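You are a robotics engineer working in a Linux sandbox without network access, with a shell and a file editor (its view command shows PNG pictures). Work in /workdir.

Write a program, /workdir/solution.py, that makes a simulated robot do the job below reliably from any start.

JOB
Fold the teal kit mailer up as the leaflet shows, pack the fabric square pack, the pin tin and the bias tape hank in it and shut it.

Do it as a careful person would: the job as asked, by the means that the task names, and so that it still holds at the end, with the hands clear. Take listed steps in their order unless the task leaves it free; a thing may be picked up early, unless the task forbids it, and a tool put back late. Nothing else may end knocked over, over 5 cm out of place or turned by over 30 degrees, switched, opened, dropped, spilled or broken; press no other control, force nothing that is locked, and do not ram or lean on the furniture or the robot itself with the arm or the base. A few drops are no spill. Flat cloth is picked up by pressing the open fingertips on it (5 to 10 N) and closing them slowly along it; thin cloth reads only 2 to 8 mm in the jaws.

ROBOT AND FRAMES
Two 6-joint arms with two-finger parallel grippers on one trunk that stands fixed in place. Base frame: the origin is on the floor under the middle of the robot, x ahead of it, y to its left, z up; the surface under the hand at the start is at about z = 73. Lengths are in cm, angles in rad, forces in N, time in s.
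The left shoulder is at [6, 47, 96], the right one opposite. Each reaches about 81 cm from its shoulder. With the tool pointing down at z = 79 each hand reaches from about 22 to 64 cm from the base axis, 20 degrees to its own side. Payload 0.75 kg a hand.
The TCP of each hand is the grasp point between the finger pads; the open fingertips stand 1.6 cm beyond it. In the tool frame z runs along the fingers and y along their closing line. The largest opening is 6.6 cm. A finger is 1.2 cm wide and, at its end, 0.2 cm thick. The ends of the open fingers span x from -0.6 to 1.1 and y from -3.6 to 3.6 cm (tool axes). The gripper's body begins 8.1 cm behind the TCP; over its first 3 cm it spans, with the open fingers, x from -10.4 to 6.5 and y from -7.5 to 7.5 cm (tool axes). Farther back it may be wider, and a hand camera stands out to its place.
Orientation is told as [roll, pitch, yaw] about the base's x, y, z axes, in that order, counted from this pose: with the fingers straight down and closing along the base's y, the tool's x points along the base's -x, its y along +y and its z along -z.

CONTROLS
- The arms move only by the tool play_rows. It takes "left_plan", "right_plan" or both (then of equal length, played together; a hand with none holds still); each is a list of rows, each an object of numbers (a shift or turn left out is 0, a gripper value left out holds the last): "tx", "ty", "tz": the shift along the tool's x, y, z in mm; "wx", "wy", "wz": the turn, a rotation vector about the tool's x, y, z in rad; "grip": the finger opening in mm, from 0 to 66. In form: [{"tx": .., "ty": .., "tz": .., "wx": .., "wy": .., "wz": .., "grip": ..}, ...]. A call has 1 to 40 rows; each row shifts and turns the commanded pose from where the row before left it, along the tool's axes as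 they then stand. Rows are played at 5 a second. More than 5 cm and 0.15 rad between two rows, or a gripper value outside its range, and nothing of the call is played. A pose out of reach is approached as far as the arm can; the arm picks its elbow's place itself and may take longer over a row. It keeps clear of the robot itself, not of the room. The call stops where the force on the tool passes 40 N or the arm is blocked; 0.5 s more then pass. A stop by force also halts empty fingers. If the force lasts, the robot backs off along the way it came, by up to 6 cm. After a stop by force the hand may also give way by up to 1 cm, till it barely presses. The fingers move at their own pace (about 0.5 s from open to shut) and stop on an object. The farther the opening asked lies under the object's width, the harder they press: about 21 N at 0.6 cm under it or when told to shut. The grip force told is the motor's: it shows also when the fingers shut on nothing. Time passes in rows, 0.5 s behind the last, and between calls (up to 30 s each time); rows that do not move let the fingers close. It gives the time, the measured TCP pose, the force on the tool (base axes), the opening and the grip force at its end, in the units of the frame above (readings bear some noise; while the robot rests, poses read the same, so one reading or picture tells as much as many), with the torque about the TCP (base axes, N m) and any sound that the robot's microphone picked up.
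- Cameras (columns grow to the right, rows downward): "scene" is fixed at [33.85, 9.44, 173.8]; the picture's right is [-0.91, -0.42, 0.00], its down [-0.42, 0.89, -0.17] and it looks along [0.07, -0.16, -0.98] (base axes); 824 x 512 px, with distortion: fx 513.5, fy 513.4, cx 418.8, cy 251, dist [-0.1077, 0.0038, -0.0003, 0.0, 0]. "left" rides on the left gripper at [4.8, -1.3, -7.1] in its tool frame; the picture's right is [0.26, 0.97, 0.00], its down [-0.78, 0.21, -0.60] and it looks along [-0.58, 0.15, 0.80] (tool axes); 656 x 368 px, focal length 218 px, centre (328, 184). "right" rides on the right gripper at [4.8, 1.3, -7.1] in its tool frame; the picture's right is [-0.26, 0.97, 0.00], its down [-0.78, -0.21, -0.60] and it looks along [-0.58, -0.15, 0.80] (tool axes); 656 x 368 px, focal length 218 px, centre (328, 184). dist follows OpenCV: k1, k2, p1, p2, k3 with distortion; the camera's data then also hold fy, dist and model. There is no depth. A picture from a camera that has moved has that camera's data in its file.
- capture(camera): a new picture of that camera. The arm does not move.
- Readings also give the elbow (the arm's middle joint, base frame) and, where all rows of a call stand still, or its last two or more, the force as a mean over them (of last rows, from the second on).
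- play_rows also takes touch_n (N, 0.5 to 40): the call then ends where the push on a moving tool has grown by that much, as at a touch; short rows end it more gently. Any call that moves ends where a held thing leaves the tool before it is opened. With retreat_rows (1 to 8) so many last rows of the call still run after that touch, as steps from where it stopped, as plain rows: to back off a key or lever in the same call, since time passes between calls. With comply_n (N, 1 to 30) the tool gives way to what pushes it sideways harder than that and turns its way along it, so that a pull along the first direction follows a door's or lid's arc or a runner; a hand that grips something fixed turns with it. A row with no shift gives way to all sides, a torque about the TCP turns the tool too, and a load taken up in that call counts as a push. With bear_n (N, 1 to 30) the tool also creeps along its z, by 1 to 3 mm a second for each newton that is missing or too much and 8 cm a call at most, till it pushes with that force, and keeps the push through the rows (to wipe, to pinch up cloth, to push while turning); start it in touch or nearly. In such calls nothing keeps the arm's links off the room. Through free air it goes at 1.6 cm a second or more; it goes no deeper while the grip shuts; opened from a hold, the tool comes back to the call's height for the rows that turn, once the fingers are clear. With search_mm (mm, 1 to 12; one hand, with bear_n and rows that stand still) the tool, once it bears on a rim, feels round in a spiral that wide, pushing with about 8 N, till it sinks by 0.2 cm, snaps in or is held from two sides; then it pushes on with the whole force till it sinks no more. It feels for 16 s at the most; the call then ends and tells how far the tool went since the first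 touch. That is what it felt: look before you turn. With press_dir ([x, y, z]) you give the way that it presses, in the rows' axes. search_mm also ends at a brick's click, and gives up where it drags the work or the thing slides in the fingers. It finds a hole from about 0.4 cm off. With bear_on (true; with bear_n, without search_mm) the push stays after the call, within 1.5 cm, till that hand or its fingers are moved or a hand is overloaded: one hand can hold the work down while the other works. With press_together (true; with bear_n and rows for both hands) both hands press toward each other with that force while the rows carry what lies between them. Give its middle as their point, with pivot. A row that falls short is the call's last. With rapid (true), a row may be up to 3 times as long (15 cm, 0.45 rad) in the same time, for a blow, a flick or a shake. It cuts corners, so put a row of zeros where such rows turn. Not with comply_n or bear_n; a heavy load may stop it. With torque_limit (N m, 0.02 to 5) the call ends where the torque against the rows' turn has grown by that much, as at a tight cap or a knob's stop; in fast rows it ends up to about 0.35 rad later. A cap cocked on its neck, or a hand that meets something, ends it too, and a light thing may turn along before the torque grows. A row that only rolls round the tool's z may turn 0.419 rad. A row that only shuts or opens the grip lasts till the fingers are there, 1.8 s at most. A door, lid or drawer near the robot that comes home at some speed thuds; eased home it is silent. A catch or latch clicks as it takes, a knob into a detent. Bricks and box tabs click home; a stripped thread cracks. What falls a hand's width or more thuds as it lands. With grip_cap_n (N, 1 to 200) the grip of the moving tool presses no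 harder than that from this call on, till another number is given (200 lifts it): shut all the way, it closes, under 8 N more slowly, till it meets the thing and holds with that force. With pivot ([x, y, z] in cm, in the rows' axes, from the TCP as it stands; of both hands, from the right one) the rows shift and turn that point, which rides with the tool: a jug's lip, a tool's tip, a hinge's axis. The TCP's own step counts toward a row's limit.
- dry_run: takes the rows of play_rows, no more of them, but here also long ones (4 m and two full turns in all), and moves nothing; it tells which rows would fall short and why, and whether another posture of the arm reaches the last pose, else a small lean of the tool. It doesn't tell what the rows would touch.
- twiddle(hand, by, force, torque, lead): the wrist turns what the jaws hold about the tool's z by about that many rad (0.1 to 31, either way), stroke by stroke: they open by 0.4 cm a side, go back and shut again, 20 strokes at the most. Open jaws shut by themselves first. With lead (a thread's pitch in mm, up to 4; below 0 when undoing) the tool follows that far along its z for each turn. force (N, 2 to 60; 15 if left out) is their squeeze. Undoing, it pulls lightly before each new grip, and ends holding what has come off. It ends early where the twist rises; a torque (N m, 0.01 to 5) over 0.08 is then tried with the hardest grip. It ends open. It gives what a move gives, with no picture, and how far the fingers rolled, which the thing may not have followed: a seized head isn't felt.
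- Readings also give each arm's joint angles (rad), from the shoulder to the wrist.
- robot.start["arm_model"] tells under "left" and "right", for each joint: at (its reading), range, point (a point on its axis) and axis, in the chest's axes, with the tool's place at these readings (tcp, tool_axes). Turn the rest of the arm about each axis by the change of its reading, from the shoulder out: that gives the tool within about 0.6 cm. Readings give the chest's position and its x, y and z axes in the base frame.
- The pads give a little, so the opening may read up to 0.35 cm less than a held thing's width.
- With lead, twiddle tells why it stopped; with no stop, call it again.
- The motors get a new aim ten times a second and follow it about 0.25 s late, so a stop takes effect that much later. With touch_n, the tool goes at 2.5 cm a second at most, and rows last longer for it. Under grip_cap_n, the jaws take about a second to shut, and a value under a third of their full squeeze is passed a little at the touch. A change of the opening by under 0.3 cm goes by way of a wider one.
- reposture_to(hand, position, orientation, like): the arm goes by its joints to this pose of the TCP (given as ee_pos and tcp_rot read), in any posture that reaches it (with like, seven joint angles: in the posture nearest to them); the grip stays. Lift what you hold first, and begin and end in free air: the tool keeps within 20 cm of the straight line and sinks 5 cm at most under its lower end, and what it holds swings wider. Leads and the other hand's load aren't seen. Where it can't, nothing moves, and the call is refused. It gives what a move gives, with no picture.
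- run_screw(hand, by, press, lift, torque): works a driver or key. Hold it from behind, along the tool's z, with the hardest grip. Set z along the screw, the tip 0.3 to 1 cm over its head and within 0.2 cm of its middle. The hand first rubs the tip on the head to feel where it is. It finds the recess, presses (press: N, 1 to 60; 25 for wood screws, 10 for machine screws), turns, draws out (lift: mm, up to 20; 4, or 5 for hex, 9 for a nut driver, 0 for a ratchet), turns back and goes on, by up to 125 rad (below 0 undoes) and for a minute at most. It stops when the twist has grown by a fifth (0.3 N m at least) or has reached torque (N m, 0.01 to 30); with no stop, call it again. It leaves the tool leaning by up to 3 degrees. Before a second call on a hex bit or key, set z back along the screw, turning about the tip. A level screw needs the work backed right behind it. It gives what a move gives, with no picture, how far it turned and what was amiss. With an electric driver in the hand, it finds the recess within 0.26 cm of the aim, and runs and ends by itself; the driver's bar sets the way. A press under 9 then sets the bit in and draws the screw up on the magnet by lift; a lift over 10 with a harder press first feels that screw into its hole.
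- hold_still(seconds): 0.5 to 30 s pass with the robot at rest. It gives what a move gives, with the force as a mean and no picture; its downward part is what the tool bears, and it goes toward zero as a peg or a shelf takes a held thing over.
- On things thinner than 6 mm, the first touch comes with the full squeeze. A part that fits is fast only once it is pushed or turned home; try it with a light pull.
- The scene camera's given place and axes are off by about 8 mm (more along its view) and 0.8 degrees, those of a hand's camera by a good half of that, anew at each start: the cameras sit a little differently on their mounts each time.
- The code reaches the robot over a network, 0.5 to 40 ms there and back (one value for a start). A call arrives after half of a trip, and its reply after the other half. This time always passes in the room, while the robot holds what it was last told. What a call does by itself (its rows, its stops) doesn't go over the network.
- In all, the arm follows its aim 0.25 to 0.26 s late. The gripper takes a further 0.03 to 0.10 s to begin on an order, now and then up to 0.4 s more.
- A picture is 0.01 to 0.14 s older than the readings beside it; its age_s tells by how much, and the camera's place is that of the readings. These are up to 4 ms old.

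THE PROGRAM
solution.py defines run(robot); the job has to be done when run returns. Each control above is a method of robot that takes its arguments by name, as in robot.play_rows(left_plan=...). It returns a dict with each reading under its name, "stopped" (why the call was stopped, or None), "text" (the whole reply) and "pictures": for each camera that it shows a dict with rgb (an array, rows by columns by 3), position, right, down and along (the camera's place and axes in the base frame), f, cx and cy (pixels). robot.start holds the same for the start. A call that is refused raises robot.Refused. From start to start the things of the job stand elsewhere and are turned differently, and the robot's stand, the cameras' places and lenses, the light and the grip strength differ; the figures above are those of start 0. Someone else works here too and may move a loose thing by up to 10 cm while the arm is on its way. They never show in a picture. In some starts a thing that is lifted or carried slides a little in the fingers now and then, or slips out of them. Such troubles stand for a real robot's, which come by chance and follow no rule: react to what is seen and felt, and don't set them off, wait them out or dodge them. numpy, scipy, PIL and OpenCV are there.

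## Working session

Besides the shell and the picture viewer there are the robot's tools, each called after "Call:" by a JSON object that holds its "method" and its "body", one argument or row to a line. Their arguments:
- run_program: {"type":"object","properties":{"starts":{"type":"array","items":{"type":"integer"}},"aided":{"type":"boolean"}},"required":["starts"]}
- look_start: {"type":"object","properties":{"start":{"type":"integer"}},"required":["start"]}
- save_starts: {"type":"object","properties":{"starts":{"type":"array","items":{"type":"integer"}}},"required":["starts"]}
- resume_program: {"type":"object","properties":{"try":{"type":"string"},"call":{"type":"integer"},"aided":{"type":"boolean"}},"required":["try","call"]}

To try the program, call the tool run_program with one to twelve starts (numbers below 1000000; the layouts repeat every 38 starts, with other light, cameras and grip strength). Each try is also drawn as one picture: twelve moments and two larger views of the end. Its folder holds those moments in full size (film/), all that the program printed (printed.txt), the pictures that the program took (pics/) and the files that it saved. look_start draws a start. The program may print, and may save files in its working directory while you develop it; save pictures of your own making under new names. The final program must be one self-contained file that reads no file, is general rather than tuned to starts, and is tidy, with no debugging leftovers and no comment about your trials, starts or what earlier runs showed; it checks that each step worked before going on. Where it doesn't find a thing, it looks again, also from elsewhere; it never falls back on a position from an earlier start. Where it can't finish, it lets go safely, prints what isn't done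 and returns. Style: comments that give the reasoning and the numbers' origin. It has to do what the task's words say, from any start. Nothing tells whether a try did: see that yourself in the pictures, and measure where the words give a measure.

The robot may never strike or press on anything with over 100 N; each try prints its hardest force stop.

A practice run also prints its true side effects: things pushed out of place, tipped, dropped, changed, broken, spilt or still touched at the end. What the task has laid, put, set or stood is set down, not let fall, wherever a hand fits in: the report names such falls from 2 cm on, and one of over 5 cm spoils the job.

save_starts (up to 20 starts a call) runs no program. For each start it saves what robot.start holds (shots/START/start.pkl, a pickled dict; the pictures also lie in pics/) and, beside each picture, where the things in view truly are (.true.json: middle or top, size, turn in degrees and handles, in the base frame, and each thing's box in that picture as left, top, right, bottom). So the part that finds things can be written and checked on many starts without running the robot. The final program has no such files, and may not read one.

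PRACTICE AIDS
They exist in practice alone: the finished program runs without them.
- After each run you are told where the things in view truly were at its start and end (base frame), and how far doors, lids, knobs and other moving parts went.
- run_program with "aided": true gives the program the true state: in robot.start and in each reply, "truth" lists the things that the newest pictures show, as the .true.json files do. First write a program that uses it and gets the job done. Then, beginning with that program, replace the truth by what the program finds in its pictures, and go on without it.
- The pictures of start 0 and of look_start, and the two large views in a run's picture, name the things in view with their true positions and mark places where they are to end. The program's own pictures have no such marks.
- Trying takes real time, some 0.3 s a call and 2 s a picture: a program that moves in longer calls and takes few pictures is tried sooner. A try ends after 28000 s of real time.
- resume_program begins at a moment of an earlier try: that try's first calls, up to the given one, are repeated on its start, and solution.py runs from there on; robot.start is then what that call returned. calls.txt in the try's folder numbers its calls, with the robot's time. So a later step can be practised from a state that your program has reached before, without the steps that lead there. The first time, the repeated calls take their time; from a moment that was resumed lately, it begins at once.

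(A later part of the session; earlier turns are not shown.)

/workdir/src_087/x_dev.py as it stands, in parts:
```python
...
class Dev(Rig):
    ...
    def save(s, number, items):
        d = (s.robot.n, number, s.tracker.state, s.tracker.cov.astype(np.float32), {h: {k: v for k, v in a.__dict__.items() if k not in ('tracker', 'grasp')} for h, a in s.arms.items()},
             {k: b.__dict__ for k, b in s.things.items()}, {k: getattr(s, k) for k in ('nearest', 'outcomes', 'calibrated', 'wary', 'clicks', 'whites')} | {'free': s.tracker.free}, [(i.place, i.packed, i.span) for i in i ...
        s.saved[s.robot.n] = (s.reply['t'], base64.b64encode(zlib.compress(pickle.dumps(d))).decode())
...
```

```bash
cd /workdir; cat src/f_rig.py; cat src/e_plan.py
```

```text
# ---------------------------------------------------------------- the robot as a whole

BASE = (np.zeros(3), np.eye(3))


def round_lid(point):
    """The corners of a way from a point to the mailer's opening: round the upright lid,
    whose wings stand out to v = 13.6, and in over the walls, which are 6.75 high."""
    return [vec(u, np.copysign(v, point[1]), 10) for u, v in ((14, 22), (4, 23), (-2, 17)) if u < point[0]]


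def detour(start, end):
    """Corners for a way that would go through the upright lid, at u = 5.65. The planner only mends near misses."""
    front, behind = sorted((start, end), key=lambda point: point[0])
    if front[0] > 2 or behind[0] < 10 or abs(np.interp(5.65, (front[0], behind[0]), (front[1], behind[1]))) > 18:
        return []
    return round_lid(behind)[::1 if behind is start else -1]


class Rig:
    """Both arms, the cameras, and what is known of the room. Waypoints are in the mailer's frame as last seen."""

    def __init__(self, robot):
        self.robot, self.reply, self.tracker = robot, robot.start, Tracker()
        self.arms = {side: Arm(side, robot.start, self.tracker) for side in SIDES}
        self.whites = {name: table_colour(picture['rgb']) for name, picture in robot.start['pictures'].items()}
        self.things = {'plate': PLATE}  # blocks to keep clear of, by name
        self.nearest = None             # how near to the robot the mailer may come without leaving the table
        self.outcomes = []              # the crease angles that the last move may have left, likeliest first
        self.wary = True                # whether a hand's picture alone may tell that the mailer has moved
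        self.lid = 'open'               # or 'doubtful' after a setback in shutting it, or 'shut' once pressed home
        self.calibrated, self.clicks = False, 0

    def blocks(self):
        return list(self.things.values())

    def take(self, reply):
        self.reply = reply
        self.clicks += sum(line.count('click') for line in reply['text'].splitlines() if 'heard' in line)
        for side, arm in self.arms.items():
            arm.read = read_joints(side, reply)
        return reply

    def wait(self, seconds):
        self.take(self.robot.hold_still(seconds=seconds))

    def send(self, steps, options):
        """Play one call. Returns how many rows were done, and whether it was stopped in a harmless way."""
        plans, aims = {}, {}
        for side, todo in steps.items():
            arm = self.arms[side]
            plans[side + '_plan'], aims[side] = [], [arm.aim]
            for step in todo:
                plans[side + '_plan'].append(arm.row(*step))
                aims[side].append(arm.aim)
        reply = self.take(self.robot.play_rows(**plans, **options))
        short = re.search(r'out of reach.*?row (\d+).*?short by ([\d.]+) cm and ([\d.]+) rad', reply['text'])
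        if reply['stopped']:
            for arm in self.arms.values():
                arm.aim = arm.read - arm.sag(arm.read)  # the controller now holds the arms just where they are
            # A panel that slides between the fingers is reported as having left the tool.
            if 'left the tool' in reply['stopped'] and not any(arm.load for arm in self.arms.values()):
                return max(1, int(re.search(r'stopped in row (\d+)', reply['text'] + 'stopped in row 1')[1]) - 1), True
        elif short:  # that row was the call's last, and was played in part
            row = int(short[1])
            for side in steps:
                self.arms[side].aim = np.mean(aims[side][row - (f'{side} hand out of reach' in reply['text']):row + 1], 0)
            if float(short[2]) < 1.5 and float(short[3]) < .13:
                return row, False
        else:
            return 40, False
        for arm in self.arms.values():
            arm.relax()
        raise Setback(reply['stopped'] or 'a pose is out of reach')

    def play(self, paths, step=3., free=False, frame=None, **options):
        """Move the hands along their waypoints together, in rows of about step cm.
        free says that they end in free air, where any miss is an error of the believed aim."""
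        frame = frame or self.tracker.frame()
        steps = {side: self.arms[side].expand(ways, frame, step) for side, ways in paths.items()}
        done, count = 0, max(map(len, steps.values()))
        while done < count:
            played, stopped = self.send({side: [todo[min(k, len(todo) - 1)] for k in range(done, min(count, done + 40))]
                                         for side, todo in steps.items()}, options)
            done += played
            if stopped:  # go on, and let a holding hand press again
                count = max(count, done + 1)
                steps = {**{side: [(*arm.pose(), arm.grip, arm.push)] for side, arm in self.arms.items()}, **steps}
        if free:
            for arm in (self.arms[side] for side in paths):
                arm.aim = arm.aim + (1 if np.linalg.norm(arm.error()) > .6 else .6) * (arm.read - arm.goal)

    def move(self, side, *ways, **options):
        self.play({side: ways}, **options)

    def creep(self, side, ways):
        """Let the arm settle at each waypoint, so that it cuts no corner."""
        for way in ways:
            self.move(side, way, step=1.2)

    def local(self, way):
        """A waypoint of the base frame in the mailer's frame."""
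        origin, basis = self.tracker.frame()
        return way.but(point=basis.T @ (way.point - origin), axes=basis.T @ way.axes)

    def where(self, side, at=TIP, meant=True):
        """A tool point and the tool's axes in the mailer's frame, as they are meant to be or as they are."""
        arm, (origin, basis) = self.arms[side], self.tracker.frame()
        tcp, axes = arm.pose(arm.goal if meant else arm.read)
        return basis.T @ (tcp + axes @ at - origin), basis.T @ axes

    def width(self, side):
        return self.reply[side + '_grip_width']

    def wrist_turn(self, side, way):
        """The tool's axes at each share of the way to a waypoint, and the largest turn of a wrist joint.
        Turning these joints evenly keeps them clear of their limits and of a flip."""
        origin, basis = self.tracker.frame()
        first, last = inverse(side, *self.arms[side].pose()), inverse(side, origin + basis @ way.tcp(), basis @ way.axes)
        return lambda share: basis.T @ forward(side, first + share * (last - first))[1], np.abs(last - first)[3:].max()

    def travel(self, side, way, *after):
        """Go straight to a waypoint through free air."""
        start, (axes, largest) = self.where(side, way.at)[0], self.wrist_turn(side, way)
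        self.move(side, *[Way(start + share * (way.point - start), axes(share), way.grip, way.at)
                          for share in np.linspace(0, 1, 2 + int(largest / .45))[1:]], *after, free=True)

    def plan(self, side, ways):
        """These waypoints, made clear of the room, the mailer and the other arm."""
        other = self.arms[OTHER[side]]
        return Planner(self.arms[side], self.blocks(), arm_spheres(other.side, *other.pose(), other.grip)).refine(ways)

    def reach(self, side, way, *after, via=(), make_room=True):
        """Go to a waypoint through free air: up and back, over the walls, and down along the fingers."""
        if make_room and not self.arms[OTHER[side]].hold:
            self.park(OTHER[side])
        (start, start_axes), (axes, largest) = self.where(side, way.at), self.wrist_turn(side, way)
        via = via or (detour(start, way.point) if self.tracker.angle('back') > 70 else [])
        legs = np.r_[0, np.linalg.norm(np.diff([start, *via, way.point], axis=0), axis=1).cumsum() + .01]
        length = legs[-1] + 6 * largest
        rise = min(length / 4, 2 if self.arms[side].load else 6)  # what may slip out is kept low
        corners = [start, start + rise * unit(Z - start_axes[:, 2]), *via, way.point + rise * unit(Z - way.axes[:, 2]), way.point]
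        marks = np.r_[0, .2 + .6 * legs / legs[-1], 1]
        ways = [Way([np.interp(share, marks, k) for k in zip(*corners)], axes(np.clip((share - .12) / .76, 0, 1)),
                    self.arms[side].grip if share < .3 else way.grip, way.at, loose=True)
                for share in np.linspace(0, 1, 4 + int(length / 3))[1:-1]]
        first = ways[0].but(point=start, axes=start_axes, loose=False, slack=.1)
        self.move(side, *self.plan(side, [first, *ways, way.but(slack=.1)])[1:], *after, free=True)

    def park(self, side):
        """Out of the other arm's way and of the scene camera's view of the table."""
        arm, place = self.arms[side], vec(28, 43 * SIDES[side], 96)
        if arm.read[4] < 0:  # the wrist has flipped, and only a move by the joints turns it back
            self.move(side, Way(self.where(side)[0] + 10 * Z), free=True)
            self.take(self.robot.reposture_to(hand=side, position=place.tolist(), orientation=[0, 0, 0],
                                              like=self.robot.start[side + '_joint angles']))
            arm.relax()
            arm.aim = inverse(side, place, attitude())
        elif np.linalg.norm(arm.pose()[0] - place) > 4:
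            self.reach(side, self.local(Way(place, attitude(), OPEN)), make_room=False)

    def view(self, camera):
        loaded = camera in SIDES and self.arms[camera].push.any()
        return View(camera, {**self.reply, **self.robot.capture(camera=camera)}, self.whites[camera], loaded)

    def fit(self, views, slip):
        """Fit the tracker to the pictures, starting from each outcome in turn, and keep the fit that explains most.
        Returns whether the mailer is where that fit has it."""
        fits = []
        for rank, outcome in enumerate(self.outcomes or [{}]):
            tracker, score = copy.deepcopy(self.tracker), 0 if rank else 25
            tracker.expect(outcome, 5)
            for number, view in enumerate(views):
                tracker.loosen(.08 if number else slip)
                score += tracker.update(view)
            card, table = np.transpose([tracker.agreement(view) for view in views])
            score += 300 * (card - table).sum() + 4 * sum(map(tracker.cut_lines, views))
            fits.append((score, tracker, card, table))
        _, tracker, card, table = max(fits, key=lambda fit: fit[0])
        trusted = [view.name == 'scene' or self.wary and not self.arms[view.name].load for view in views]
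        if np.any((table > .2 * card + .02) & trusted):
            return False
        self.tracker.state, self.tracker.cov, self.outcomes = tracker.state, tracker.cov, []
        return True

    def look(self, *cameras, slip=.3):
        if not self.fit([self.view(camera) for camera in cameras], slip):
            raise Setback('the mailer has moved')

    def lookouts(self):
        """Pictures of the table: the scene camera's, and then, as long as more are asked for, the hands'."""
        for side in SIDES:
            self.park(side)
        yield self.view('scene')
        for side, (x, y) in product(SIDES, ((32, 20), (38, 3), (48, 20))):
            self.reach(side, self.local(Way((x, y * SIDES[side], 100), attitude(), OPEN)))
            yield self.view(side)


# ---------------------------------------------------------------- keeping clear

def hand_spheres(side, grip):
    """The hand as spheres in its tool frame: x, y, z, radius, the room that each is to keep, and its finger.
    The sizes are those of the gripper's outline in the pictures."""
    spheres = []
    for sign in (1, -1):
        for depth in (.5, 1.5, 2.6, 4, 5.6, 7.5):
            radius, half_width = .1 + .2 * min(depth, 6.5), .5 + .34 * min(depth, 6.5)
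            spheres += [(TIP[0] + k * (half_width - radius), sign * (grip / 2 + radius), TIP[2] - depth,
                         radius, .3, sign) for k in (-1, 0, 1)]
    spheres += [(x, y, -8.9, 1.8, 1.2, 0) for x in (-1.2, 1.6) for y in (-6, -3, 0, 3, 6)]  # the fingers' rail
    spheres += [(4.7, -1.3 * SIDES[side], -8.2, 2, 1, 0),                                     # the camera
                (-8.5, 0, -11.8, 3.3, 1, 0), (-4.5, 0, -12.3, 1.9, 1, 0)]                    # the empty mount
    spheres += [(0, 0, z, 3.4, 1, 0) for z in (-13, -17, -21)]                               # the wrist
    return np.array(spheres)


def arm_spheres(side, tcp, axes, grip, load=0.):
    """The spheres of the hand, its load and the forearm, in the base frame."""
    elbow, wrist = forward(side, inverse(side, tcp, axes))[2][2:4]
    hand = np.vstack([hand_spheres(side, grip), (*TIP, load, load / 4, 0)])
    hand[:, :3] = tcp + hand[:, :3] @ axes.T
    return np.vstack([hand, [(*(wrist + k * (elbow - wrist)), 3.5, 1, 0) for k in (.2, .4, .6)]])


class Block:
    """An upright box that the hands and the mailer keep clear of. A loose one takes no harm from a slight nudge."""

    def __init__(self, middle, half, yaw=0., loose=False):
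        self.middle, self.half, self.axes, self.loose = vec(*middle), vec(*half), turn(Z, yaw), loose

    @classmethod
    def around(cls, points, margin, low, high, loose=False):
        """The smallest block over these points of the table, between two heights above it."""
        middle, size, yaw = cv2.minAreaRect(np.float32(points[:, :2]))
        return cls((*middle, TABLE_Z + (low + high) / 2), (*(vec(*size) / 2 + margin), (high - low) / 2), yaw, loose)

    def distance(self, points, sideways=False):
        """Below 0 it is the shortest way out of the block, or else the way out sideways."""
        beyond = np.abs((points - self.middle) @ self.axes) - self.half
        depth = np.where(sideways & (beyond[..., 2] < 0), beyond[..., :2].max(-1), beyond.max(-1))
        return np.linalg.norm(np.maximum(beyond, 0), axis=-1) + np.minimum(depth, 0)


# The board that carries the arms, and 1.3 cm more: the robot guards it by its readings, which are off by about that.
PLATE = Block((0, 0, 81), (19.3, 60, 2.5))
RIM_NORMALS = np.array([np.resize(p.normals, (10, 3)) for p in PANELS])
RIM_OFFSETS = np.array([np.resize((p.corners * p.normals).sum(1), 10) for p in PANELS])


def clearance(blocks, points):
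    return np.min([block.distance(points) for block in blocks], 0)


def panel_distances(placed, points):
    """From each panel to each point."""
    flat = (points - placed[1][:, None]) @ placed[0]
    beyond = (RIM_NORMALS @ flat.transpose(0, 2, 1) - RIM_OFFSETS[..., None]).max(1)
    return np.hypot(np.maximum(beyond, 0), flat[..., 2] - CARD / 2) - CARD / 2


class Planner:
    """Turns the hand at each waypoint, and shifts the loose ones, till it is clear of everything and in reach."""

    def __init__(self, arm, blocks, other):
        self.side, self.load, self.blocks, self.other = arm.side, arm.load, blocks, other
        self.frame, self.angles = arm.tracker.frame(), arm.tracker.angles()

    def misfit(self, way, placed, change):
        """By how much each sphere (cm) and each joint (0.1 rad) lacks room."""
        origin, basis = self.frame
        axes = basis @ spin(change[:3]) @ way.axes
        tcp = origin + basis @ (way.point + 10 * change[3:]) - axes @ way.at
        spheres = arm_spheres(self.side, tcp, axes, way.grip, self.load)
        centres, (radius, room, finger) = spheres[:, :3], spheres[:, 3:].T
        distances = panel_distances(placed, centres)
        working = (finger != 0) & (finger * way.at[1] >= 0)
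        distances[np.ix_([INDEX[name] for name in way.touching], working)] = np.inf
        apart = cdist(centres, self.other[:, :3]) - self.other[:, 3] - 1
        nearest = np.min([distances.min(0), apart.min(1), centres[:, 2] - TABLE_Z, clearance(self.blocks, centres)], 0)
        lack = (radius + room - nearest) * (way.loose or np.linalg.norm(centres - tcp - axes @ way.at, axis=1) > 1)
        return np.maximum(np.r_[lack, overreach(self.side, tcp, axes)], 0)

    def refine(self, ways):
        """Damped Gauss-Newton over all waypoints."""
        placed = [place_panels(*self.frame, with_folds(self.angles, way.folds)) for way in ways]
        count = len(ways)
        # Two penalties keep the change small and even: on itself and on its steps from one waypoint to the next.
        firmness = np.ravel([[30 / way.slack] * 3 + [1 if way.loose else 1e3] * 3 for way in ways])
        steps = np.kron(np.diff(np.eye(count), axis=0), np.diag([3.] * 3 + [1.] * 3))
        prior = np.diag(firmness ** 2) + steps.T @ steps

        def misfits(changes):
            return np.array([self.misfit(*k) for k in zip(ways, placed, changes.reshape(-1, 6))])

        changes, damping = np.zeros(6 * count), 3.
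        lack = misfits(changes)
        for _ in range(12):
            normal, gradient = prior.copy(), prior @ changes
            for i in np.flatnonzero(lack.any(1)):
                part = slice(6 * i, 6 * i + (6 if ways[i].loose else 3))
                slopes = np.array([self.misfit(ways[i], placed[i], changes[6 * i:6 * i + 6] + nudge) - lack[i]
                                   for nudge in .003 * np.eye(6)[:part.stop - part.start]]) / .003
                normal[part, part] += slopes @ slopes.T
                gradient[part] += slopes @ lack[i]
            for _ in range(4):
                tried = changes - np.linalg.solve(normal + damping * np.eye(len(normal)), gradient)
                tried_lack = misfits(tried)
                gain = (lack ** 2).sum() + changes @ prior @ changes - (tried_lack ** 2).sum() - tried @ prior @ tried
                damping *= .5 if gain > 0 else 5
                if gain > 0:
                    changes, lack = tried, tried_lack
                    break
            if gain < .003:
                break
        return [way.but(point=way.point + 10 * change[3:], axes=spin(change[:3]) @ way.axes)
                for way, change in zip(ways, changes.reshape(-1, 6))]


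SQUARE = 2  # the blank's yaw at which both hands best reach its flaps past the robot's plate


def with_folds(angles, folds):
    angles = angles.copy()
    for name, angle in folds.items():
        angles[INDEX[name]] = angle
    return angles


def outline(angles):
    """Points about 1.6 cm apart along the panels' edges, in the mailer's frame."""
    rotations, shifts = place_panels(np.zeros(3), np.eye(3), angles)
    owner, flat = (column[::4] for column in edge_samples()[:2])
    return np.einsum('nij,nj->ni', rotations[owner], flat) + shifts[owner]


def put(poses, points):
    """Points of the mailer's frame in the base frame, for each of its poses (x, y, yaw)."""
    x, y = rotated(points[:, 0], points[:, 1], np.radians(poses[:, 2:]))
    return np.stack([x + poses[:, :1], y + poses[:, 1:2], np.broadcast_to(TABLE_Z + points[:, 2], x.shape)], -1)


def crowding(poses, points, blocks):
    """The cost of the mailer lacking 1.2 cm of room, twice the error of its sliding, at each pose."""
    points, cost = put(poses, points), 0
    for block in blocks:
        lack = np.maximum(1.2 - block.distance(points, block.loose).min(1), 0)  # a loose one would be shoved so far
        cost = cost + (np.maximum(.6 * lack, 2.5 * (lack - 1.7)) if block.loose else 3 * lack)
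    return cost


def awkwardness(poses, needs, blocks):
    """By how much the hands lack reach or room for their waypoints at each pose of the mailer."""
    lacks, bases = [], Rotation.from_euler('z', poses[:, 2:], degrees=True).as_matrix()
    for side, way in needs:
        spheres = hand_spheres(side, way.grip)
        places = put(poses, np.vstack([way.tcp(), way.tcp() + spheres[:, :3] @ way.axes.T]))
        room = (spheres[:, 3] + spheres[:, 4] - clearance(blocks, places[:, 1:])).max(1)
        reach = overreach(side, places[:, 0], bases @ way.axes).max(1)
        # The planner turns the hand for a fingertip that merely touches a panel, which wins about 2 cm.
        lacks.append(np.maximum(np.maximum(room, reach) + (-2 if way.touching else .2), 0))
    worst = np.max(lacks, 0)
    return worst + worst ** 2 / 2 + np.mean(lacks, 0)


def suitability(poses, choices, blocks):
    """The awkwardness of each choice of waypoints at each pose. Later choices are makeshifts and cost 1 more."""
    return np.array([awkwardness(poses, needs, blocks) + rank for rank, needs in enumerate(choices)])


def choose_pose(tracker, choices, carriers, bother, blocks, nearest):
    """The pose at which the hands can best do their waypoints, with a free way to it, and the carrier's number.
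    Each choice pairs hands with waypoints. Each carrier has such pairs for its hold, and says whether it can turn
    the mailer; bother is the cost of taking each hold. The mailer's middle stays beyond x = nearest."""
    now, shape = tracker.pose(), outline(tracker.angles())
    poses = np.array(list(product(now[0] + np.arange(-21, 22, 1.5), now[1] + np.arange(-36, 37, 1.5),
                                  (now[2], *range(SQUARE - 64, 45, 8)))))
    poses = poses[np.all((poses[:, :2] > (nearest, -32)) & (poses[:, :2] < (44, 3)), 1) | np.all(poses == now, 1)]
    # Till the walls stand it is hard to turn, and only a blank that lies square suits all the steps up to there.
    askew = np.maximum(np.abs(poses[:, 2] - SQUARE) - 4, 0) * (.008 if tracker.angle('front') > 70 else .2)
    costs = np.abs(poses - now) @ (.04, .04, .012) + askew + crowding(poses, shape, blocks)
    hopeful = (costs < costs.min() + 7) | np.all(poses == now, 1)
    poses, costs = poses[hopeful], costs[hopeful] + suitability(poses[hopeful], choices, blocks).min(0)
    tolls = np.array([cost + awkwardness(now[None], holds, blocks) + awkwardness(poses, holds, blocks)
                      + (0 if turns else 100) * (poses[:, 2] != now[2]) for (holds, turns), cost in zip(carriers, bother)])
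    costs += tolls.min(0) * np.any(poses != now, 1)
    # For the best of them, add how much tighter the way is than its ends.
    hopeful = np.argsort(costs)[:400]
    paths, numbers = np.linspace(now, poses[hopeful], 9).reshape(-1, 3), tolls[:, hopeful].argmin(0)
    strains = np.choose(np.tile(numbers, 9), [awkwardness(paths, holds, blocks) for holds, _ in carriers])
    strains = (strains + crowding(paths, shape, blocks)).reshape(9, -1)
    best = np.argmin(costs[hopeful] + np.maximum(strains.max(0) - np.maximum(strains[[0, -1]].max(0), .5), 0))
    return poses[hopeful[best]], numbers[best]
```

```bash
cd /workdir; grep -n capture runs/087_start198/calls.txt | awk '$2>1040' | tr '\n' ';' | cut -c1-2500; echo; ls runs/087_start198/pics | grep png | tail -75 | tr '\n' ' '; echo; sed -n 395,470p runs/087_start191/calls.txt | tr '\n' ';'; ls runs/087_start191/pics | tail -70 | grep png | tr '\n' ' '; cat src/d_arms.py
```

```text
391:391 1043.0 s capture;394:394 1053.5 s capture;396:396 1064.2 s capture;403:403 1082.4 s capture;404:404 1082.5 s capture;405:405 1082.7 s capture;411:411 1090.5 s capture;415:415 1110.8 s capture;418:418 1116.2 s capture;419:419 1116.3 s capture;424:424 1137.9 s capture;426:426 1143.8 s capture;438:438 1186.1 s capture;439:439 1186.2 s capture;440:440 1186.2 s capture;443:443 1194.2 s capture;445:445 1199.0 s capture;453:453 1219.2 s capture;454:454 1223.0 s capture;457:457 1233.0 s capture;458:458 1233.0 s capture;459:459 1233.1 s capture;462:462 1251.6 s capture;466:466 1259.9 s capture;476:476 1285.8 s capture;478:478 1293.1 s capture;496:496 1318.2 s capture;497:497 1318.3 s capture;498:498 1318.3 s capture;508:508 1340.1 s capture;509:509 1340.2 s capture;510:510 1340.2 s capture;520:520 1361.9 s capture;521:521 1362.0 s capture;522:522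 1362.0 s capture;532:532 1383.6 s capture;533:533 1383.7 s capture;534:534 1383.8 s capture;543:543 1406.2 s capture;544:544 1410.0 s capture;547:547 1420.0 s capture;548:548 1420.0 s capture;549:549 1420.0 s capture;552:552 1439.4 s capture;564:564 1466.1 s capture;565:565 1466.1 s capture;566:566 1466.2 s capture;576:576 1487.9 s capture;577:577 1488.0 s capture;578:578 1488.0 s capture;

332_left.png 334_scene.png 335_right.png 340_right.png 344_left.png 357_left.png 360_left.png 375_scene.png 376_left.png 379_scene.png 381_right.png 384_scene.png 385_right.png 388_scene.png 389_right.png 394_left.png 401_scene.png 402_left.png 403_left.png 409_left.png 412_scene.png 414_left.png 421_scene.png 422_left.png 423_left.png 429_left.png 432_scene.png 434_left.png 441_scene.png 442_left.png 443_left.png 449_left.png 453_right.png 456_scene.png 457_right.png 462_left.png 464_right.png 477_scene.png 478_left.png 479_right.png 482_left.png 484_right.png 492_scene.png 493_scene.png 496_scene.png 497_left.png 498_right.png 501_left.png 505_right.png 515_right.png 517_right.png 536_scene.png 537_right.png 538_left.png 548_scene.png 549_right.png 550_left.png 560_scene.png 561_right.png 562_left.png 572_scene.png 573_right.png 574_left.png 583_scene.png 584_scene.png 587_scene.png 588_left.png 589_right.png 592_left.png 604_scene.png 605_right.png 606_left.png 616_scene.png 617_right.png 618_left.png 
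395 1037.8 s play_rows;396 1039.6 s play_rows;397 1040.3 s play_rows;398 1041.0 s play_rows;399 1042.6 s play_rows;400 1044.1 s play_rows;401 1047.9 s play_rows;402 1047.9 s capture;403 1048.2 s capture;404 1048.4 s capture;405 1055.6 s play_rows;406 1056.4 s play_rows;407 1057.2 s play_rows;408 1057.9 s play_rows;409 1059.6 s play_rows;410 1060.4 s play_rows;411 1061.1 s play_rows;412 1062.6 s play_rows;413 1064.2 s play_rows;414 1068.0 s play_rows;415 1068.0 s capture;416 1068.3 s capture;417 1068.4 s capture;418 1075.4 s play_rows;419 1076.2 s play_rows;420 1076.9 s play_rows;421 1077.7 s play_rows;422 1079.4 s play_rows;423 1080.1 s play_rows;424 1080.9 s play_rows;425 1082.4 s play_rows;426 1084.0 s play_rows;427 1087.7 s play_rows;428 1087.7 s capture;429 1088.0 s capture;430 1088.2 s capture;431 1095.5 s play_rows;432 1096.2 s play_rows;433 1097.0 s play_rows;434 1097.7 s play_rows;435 1099.4 s play_rows;436 1100.2 s play_rows;437 1102.0 s play_rows;438 1103.5 s play_rows;439 1107.3 s play_rows;440 1107.3 s capture;441 1107.7 s capture;442 1107.9 s capture;443 1115.1 s play_rows;444 1115.8 s play_rows;445 1116.5 s play_rows;446 1117.4 s play_rows;447 1119.1 s play_rows;448 1119.8 s play_rows;449 1120.6 s play_rows;450 1122.1 s play_rows;451 1123.7 s play_rows;452 1127.5 s play_rows;453 1127.5 s capture;454 1127.8 s capture;455 1127.9 s capture;456 1135.1 s play_rows;457 1135.8 s play_rows;458 1136.5 s play_rows;459 1137.3 s play_rows;460 1139.0 s play_rows;461 1139.8 s play_rows;462 1140.5 s play_rows;463 1142.1 s play_rows;464 1143.7 s play_rows;465 1147.4 s play_rows;466 1147.5 s capture;467 1147.8 s capture;468 1148.0 s capture;469 1155.3 s play_rows;470 1156.0 s play_rows;403_scene.png 404_right.png 409_left.png 416_scene.png 417_left.png 418_left.png 424_left.png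 427_scene.png 438_scene.png 439_scene.png 440_scene.png 451_scene.png 452_scene.png 453_scene.png 464_scene.png 465_scene.png 466_scene.png 476_scene.png 477_scene.png 478_scene.png 489_scene.png 490_scene.png 491_scene.png 502_scene.png 503_scene.png 504_scene.png 515_scene.png 516_scene.png 517_scene.png 528_scene.png 529_scene.png 530_scene.png 540_scene.png 541_scene.png 542_scene.png # ---------------------------------------------------------------- moving

TIP = vec(.4, 0, 1.48)  # the middle between the fingertips' ends, as the hand cameras and touches show it
OPEN, SHUT = 6.6, 0.

# The soft joints, fitted to readings of free moves: how far each sags (rad) under a unit of the
# arm's own weight, its friction's dead band (rad), and how far it gives (rad per N cm).
SAG = vec(0, 8.4, 5.7, 28.6, 15.9, 25.7) / 1000
DEAD_BAND, DEAD_BAND_PER_SAG = vec(4.5, 0, 8.1, 3, 3.2, 7) / 1000, vec(0, .66, .15, 0, 0, 0)
GIVE = vec(5.5, 4.6, 4.6, 18, 15, 40) / 1e5


class Setback(Exception):
    """A step has gone wrong. It may be tried again after a fresh look."""


@dataclass
class Way:
    """A waypoint in the mailer's frame for the tool point `at`. Axes and grip (cm) left out stay as they are."""
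    point: tuple
    axes: np.ndarray = None
    grip: float = None
    at: tuple = tuple(TIP)
    push: tuple = (0, 0, 0)                    # the force (N) that the point is to exert there
    folds: dict = field(default_factory=dict)  # crease angles that will have changed by then
    touching: tuple = ()                       # panels that may lie against the working finger
    slack: float = 30.                         # by how many degrees the planner may readily turn the hand
    loose: bool = False                        # whether it may also shift the point

    def __post_init__(self):
        self.point, self.at, self.push = vec(*self.point), vec(*self.at), vec(*self.push)

    def but(self, **changes):
        return replace(self, **changes)

    def tcp(self):
        return self.point - self.axes @ self.at


class Arm:
    """Turns true tool poses into rows, making up for reading errors, sag and friction."""

    def __init__(self, side, reading, tracker):
        self.side, self.tracker = side, tracker
        self.read = self.goal = read_joints(side, reading)  # where the joints are, and are meant to be
        self.lag, self.push, self.grip = np.zeros(6), np.zeros(3), OPEN
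        self.aim = self.goal - self.sag(self.goal)          # what the controller is believed to be told
        self.hold = self.grasp = None                       # its kind of hold on the mailer, and that hold's waypoint
        self.load = 0.                                      # the radius of what it carries

    def pose(self, joints=None):
        """True TCP and tool axes at these readings (by default the ones meant)."""
        return forward(self.side, (self.goal if joints is None else joints) + self.tracker.offsets(self.side))[:2]

    def sag(self, joints):
        _, tool, points, axes = forward(self.side, joints)
        levers = (np.outer([1.81, 1.81, 0, 0, 0, 0], points[2] - points[1])
                  + np.outer([1.28, 1.28, 1.28, 0, 0, 0], points[3] - points[2]) + tool @ vec(-1.5, 0, 10))
        return SAG * (axes * np.cross(levers, -Z)).sum(1) / 30

    def expand(self, ways, frame, step):
        """Even steps through the waypoints: TCP, axes, grip and push, in the base frame."""
        origin, basis = frame
        (tcp, axes), push, grip, steps, joints = self.pose(), self.push, self.grip, [], self.goal
        for way in ways:
            start, end = tcp + axes @ way.at, origin + basis @ way.point
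            twist = np.zeros(3) if way.axes is None else rotvec_of(axes.T @ basis @ way.axes)
            grip = grip if way.grip is None else way.grip
            last = axes @ spin(twist)
            before, joints = joints, inverse(self.side, end - last @ way.at, last, joints)
            count = int(np.ceil(max(np.linalg.norm(end - start) / step - .05, np.linalg.norm(twist) / .115, .5,
                                    np.linalg.norm(basis @ way.push - push) / 4, np.abs(joints - before).max() / .2)))
            for share in np.arange(1, count + 1) / count:
                now = axes @ spin(share * twist)
                steps.append((start + share * (end - start) - now @ way.at, now, grip,
                              push + share * (basis @ way.push - push)))
            tcp, axes, _, push = steps[-1]
        return steps

    def row(self, tcp, axes, grip, push):
        offsets = self.tracker.offsets(self.side)
        goal = inverse(self.side, tcp, axes, self.goal + offsets) - offsets
        sag = self.sag(goal)
        band = DEAD_BAND + DEAD_BAND_PER_SAG * np.abs(sag)
        # A joint trails by its dead band. At a reversal the command crosses that band six times as fast as
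        # the joint is to move, so it neither dwells there nor jumps back and forth.
        _, _, points, joint_axes = forward(self.side, goal)
        levers = GIVE[:, None] * np.cross(joint_axes, tcp + axes @ TIP - points)
        lag = np.clip(self.lag - 6 * (goal - self.goal + levers @ (push - self.push)), -band, band)
        give = levers @ push
        aim = goal - sag - lag + give
        (old, old_axes), (new, new_axes) = forward(self.side, self.aim)[:2], forward(self.side, aim)[:2]
        shift, twist = old_axes.T @ (new - old) * 10, rotvec_of(old_axes.T @ new_axes)
        excess = max(np.linalg.norm(shift) / 49, np.linalg.norm(twist) / .148)
        if excess > 1:  # over the limits of a row: the next one makes up for the rest
            shift, twist = shift / excess, twist / excess
            aim = inverse(self.side, old + old_axes @ shift / 10, old_axes @ spin(twist), aim)
        self.goal, self.aim, self.lag, self.push, self.grip = goal, aim, lag, push, grip
        return dict(zip(('tx', 'ty', 'tz', 'wx', 'wy', 'wz', 'grip'), map(float, (*shift, *twist, grip * 10))))

    def relax(self):
        """Mean to be just where the arm is, pushing nowhere, with every joint in the middle of its dead band."""
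        self.goal, self.lag, self.push = self.read, np.zeros(6), np.zeros(3)

    def error(self):
        """Where the fingertips are, less where they are meant to be."""
        (tcp, axes), (goal, goal_axes) = self.pose(self.read), self.pose()
        return tcp - goal + (axes - goal_axes) @ TIP
```

```bash
cd /workdir; python -c "
from PIL import Image
import glob
fs=['runs/087_start198/pics/%s.png'%n for n in ('389_right','409_left','429_left','449_left','453_right','457_right')]
fs+=['runs/087_start191/pics/%s.png'%n for n in ('404_right','424_left')]
W=Image.new('RGB',(1312,368*4))
for i,f in enumerate(fs): W.paste(Image.open(f),(656*(i%2),368*(i//2)))
W.save('tmp/m1.png')
fs=['runs/087_start191/pics/%s.png'%n for n in ('416_scene','427_scene')]+['runs/087_start198/pics/%s.png'%n for n in ('456_scene','477_scene')]
W=Image.new('RGB',(1648,1024))
for i,f in enumerate(fs): W.paste(Image.open(f),(824*(i%2),512*(i//2)))
W.save('tmp/m2.png')
"; sed -n 355,396p runs/087_start191/calls.txt | tr '\n' ';'; cat src/x_dev.py | head -80; cat build.py
```

```text
355 933.3 s play_rows;356 936.9 s play_rows;357 939.8 s play_rows;358 939.8 s capture;359 939.9 s capture;360 947.5 s play_rows;361 952.5 s play_rows;362 952.6 s capture;363 962.2 s play_rows;364 962.2 s capture;365 965.6 s play_rows;366 969.0 s play_rows;367 969.0 s capture;368 969.1 s capture;369 970.0 s play_rows;370 976.0 s play_rows;371 982.6 s play_rows;372 990.5 s play_rows;373 990.5 s capture;374 992.0 s play_rows;375 993.3 s play_rows;376 994.8 s play_rows;377 996.2 s play_rows;378 1004.8 s play_rows;379 1009.8 s play_rows;380 1009.9 s capture;381 1010.0 s capture;382 1010.2 s capture;383 1012.0 s play_rows;384 1013.2 s play_rows;385 1014.1 s play_rows;386 1014.9 s play_rows;387 1018.2 s play_rows;388 1018.2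 s capture;389 1027.0 s play_rows;390 1028.4 s play_rows;391 1028.4 s capture;392 1035.6 s play_rows;393 1036.3 s play_rows;394 1037.1 s play_rows;395 1037.8 s play_rows;396 1039.6 s play_rows;

# ================= development only
import pickle, base64, zlib, sys, time, traceback
np.set_printoptions(precision=2, suppress=True, linewidth=200)
LOG = open('log.txt', 'w')
def log(*a): print(*a, file=LOG, flush=True)
def abbr(n): return ''.join(w[0] for w in n.split()).upper()
def short(n): return n.replace('teal kit mailer', '').strip().replace('lid wing', 'wing').replace('outer wall', 'outer').replace('inner wall', 'inner').replace('wall top', 'top').replace(' wall', '').replace('tuck flap', 'tuck')
def fm(v, n=1): return ','.join(f'{k:.{n}f}' for k in v)
def caller():
    f = sys._getframe(2)
    while f.f_code.co_name in ('move', 'creep', 'play', 'send', 'both', 'look', 'fit', 'view', '<listcomp>', 'travel', 'reach'): f = f.f_back
    return f'{f.f_code.co_name}:{f.f_lineno}'
class Counter:
    def __init__(s, robot): s.r = robot; s.n = 0; s.start = robot.start; s.Refused = robot.Refused
    def __getattr__(s, k):
        def f(**kw):
            r = getattr(s.r, k)(**kw); s.n += 1; return r
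        return f
class Dev(Rig):
    def __init__(s, robot):
        robot.start.setdefault('pictures', {}); super().__init__(Counter(robot)); s.last_tr = {}; s.fits = []; s.saved = {}; s.flags = []; s.seen = []
    def save(s, number, items):
        d = (s.robot.n, number, s.tracker.state, s.tracker.cov.astype(np.float32), {h: {k: v for k, v in a.__dict__.items() if k not in ('tracker', 'grasp')} for h, a in s.arms.items()},
             {k: b.__dict__ for k, b in s.things.items()}, {k: getattr(s, k) for k in ('nearest', 'outcomes', 'calibrated', 'wary', 'clicks', 'whites')} | {'free': s.tracker.free}, [(i.place, i.packed, i.span) for i in items])
        s.saved[s.robot.n] = (s.reply['t'], base64.b64encode(zlib.compress(pickle.dumps(d))).decode())
    def load(s, text, items):
        s.robot.n, number, s.tracker.state, cov, arms, things, extra, its = pickle.loads(zlib.decompress(base64.b64decode(text)))
        s.tracker.cov = cov.astype(float) + 1e-7 * np.eye(len(cov))
        for h in SIDES: s.arms[h].__dict__.update(arms[h])
        for k, d in things.items(): s.things[k] = Block((0, 0, 0), (0, 0, 0)); s.things[k].__dict__.update(d)
        s.__dict__.update(extra); s.tracker.free = extra.get('free', s.tracker.free)
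        for h, a in s.arms.items():
            if a.hold and a.grasp is None: k, a.hold = a.hold, None; a.grasp = hold_way(s, h, k); a.hold = k
        for i, k in zip(items, its): i.place, i.packed, i.span = (*k, (0, 0))[:3]
        return number
    def dump(s):
        pickle.dump(s.saved, open('marks.pkl', 'wb')); pickle.dump((s.fits, s.seen), open('fits.pkl', 'wb')); pickle.dump(s.whites, open('whites.pkl', 'wb'))
    def truth(s, r):
        o = {}
        for t in r.get('truth') or []:
            n = short(t['name'])
            if 'now' in t: o[n] = t['now']
            elif n == '': o['box'] = vec(*t['centre'][:2], (t['yaw'] + 270) % 360 - 180, t['centre'][2] - 73.1, t['tilt'])
            elif n in ('pin tin', 'bias tape hank', 'fabric square pack'): o[n] = vec(*t['centre'], t['yaw'], t['tilt'])
        return o
    def tr(s, r):
        o = ''
        for n, x in s.truth(r).items():
            d = np.abs(x - s.last_tr.get(n, 0))
            if n == 'box':
                if (d * [1, 1, .15, 1, .15]).max() > .16: o += f'|{fm(x)}| '; s.last_tr[n] = x
            elif np.ndim(x):
                if (d * [1, 1, 1, .1, .1]).max() > .3: o += f'{abbr(n)}<{fm(x)}> '; s.last_tr[n] = x
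            elif d > 1.5: o += f'{abbr(n)}={x:.0f} '; s.last_tr[n] = x
        return o
    def take(s, r):
        super().take(r)
        s.notes = [l[:140] for l in r['text'].split('\n') if not any(k in l for k in ('ee_pos', 'tcp_rot', 'ft_force', 'moment', 'grip_w', 'finger_f', 'joint angles', 'joints allow', 'elbow:', 'chest', 'mean force', 'stops so far')) and not l.startswith('t: ')]
        s.pending = getattr(s, 'pending', []) + s.notes
        return r
    def play(s, paths, *a, **kw):
        try: super().play(paths, *a, **kw)
        finally:
            r = s.reply; B = s.tracker.frame()[1]; notes, s.pending = getattr(s, 'pending', []), []
            for h, w in paths.items():
                log(s.robot.n, caller(), h[0], fm(s.where(h, w[-1].at, False)[0]), 'e', fm(B.T @ s.arms[h].error()), 'F', fm(B.T @ vec(*r[h + '_ft_force']), 0), f"g{r[h + '_grip_width']:.2f}", *(['H', fm(B.T @ vec(*r[OTHER[h] + '_ft_force']), 0)] if s.arms[OTHER[h]].push.any() else []), *notes, s.tr(r))
                if any('reach' in n for n in notes): s.flags.append(f'{s.robot.n}reach')
                notes = []
    def view(s, cam):
        r = s.robot.capture(camera=cam); v = View(cam, {**s.reply, **r}, s.whites[cam], cam in SIDES and s.arms[cam].push.any())
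        v.n, v.truth = s.robot.n, s.truth(r); v.rec = (v.n, cam, {k: x for k, x in v.data.items() if k != 'rgb'}, v.joints, v.loaded, v.truth)
        s.seen.append((v.rec, s.tracker.state.copy(), caller())); return v
    def fit(s, views, slip):
        T = s.tracker; outcomes = s.outcomes; s.fits.append(([v.rec for v in views], T.state.copy(), T.cov.astype(np.float32), outcomes, slip, caller()))
        ok = super().fit(views, slip); tr = {}
        for v in views: tr.update(v.truth)
        off = {p.name: T.angle(p.name) - tr[p.name] for p in PANELS[1:] if p.name in tr and abs(T.angle(p.name) - tr[p.name]) > 3}
        e = T.pose() - tr['box'][:3] if 'box' in tr else np.zeros(3)
"""build.py [cheat=N] [last=N] [RUN/CALL ...] | final"""
import sys,glob,pickle
src=''.join(open(f).read() for f in sorted(glob.glob('/workdir/src/[a-w]_*.py')))
if 'final' not in sys.argv:
    o=dict(a.split('=') for a in sys.argv[1:] if '=' in a); cps=[]
    for a in sys.argv[1:]:
        if '/' in a:
            r,c=a.split('/'); cps.append(pickle.load(open(glob.glob(f'/workdir/runs/{r}*')[0]+'/marks.pkl','rb'))[int(c)])
    src+=f"CHEAT, LAST = {o.get('cheat',0)}, {o.get('last',99)}\nCHECKPOINTS = {cps!r}\n"+open('/workdir/src/x_dev.py').read()
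compile(src,'s','exec'); open('/workdir/solution.py','w').write(src)
```

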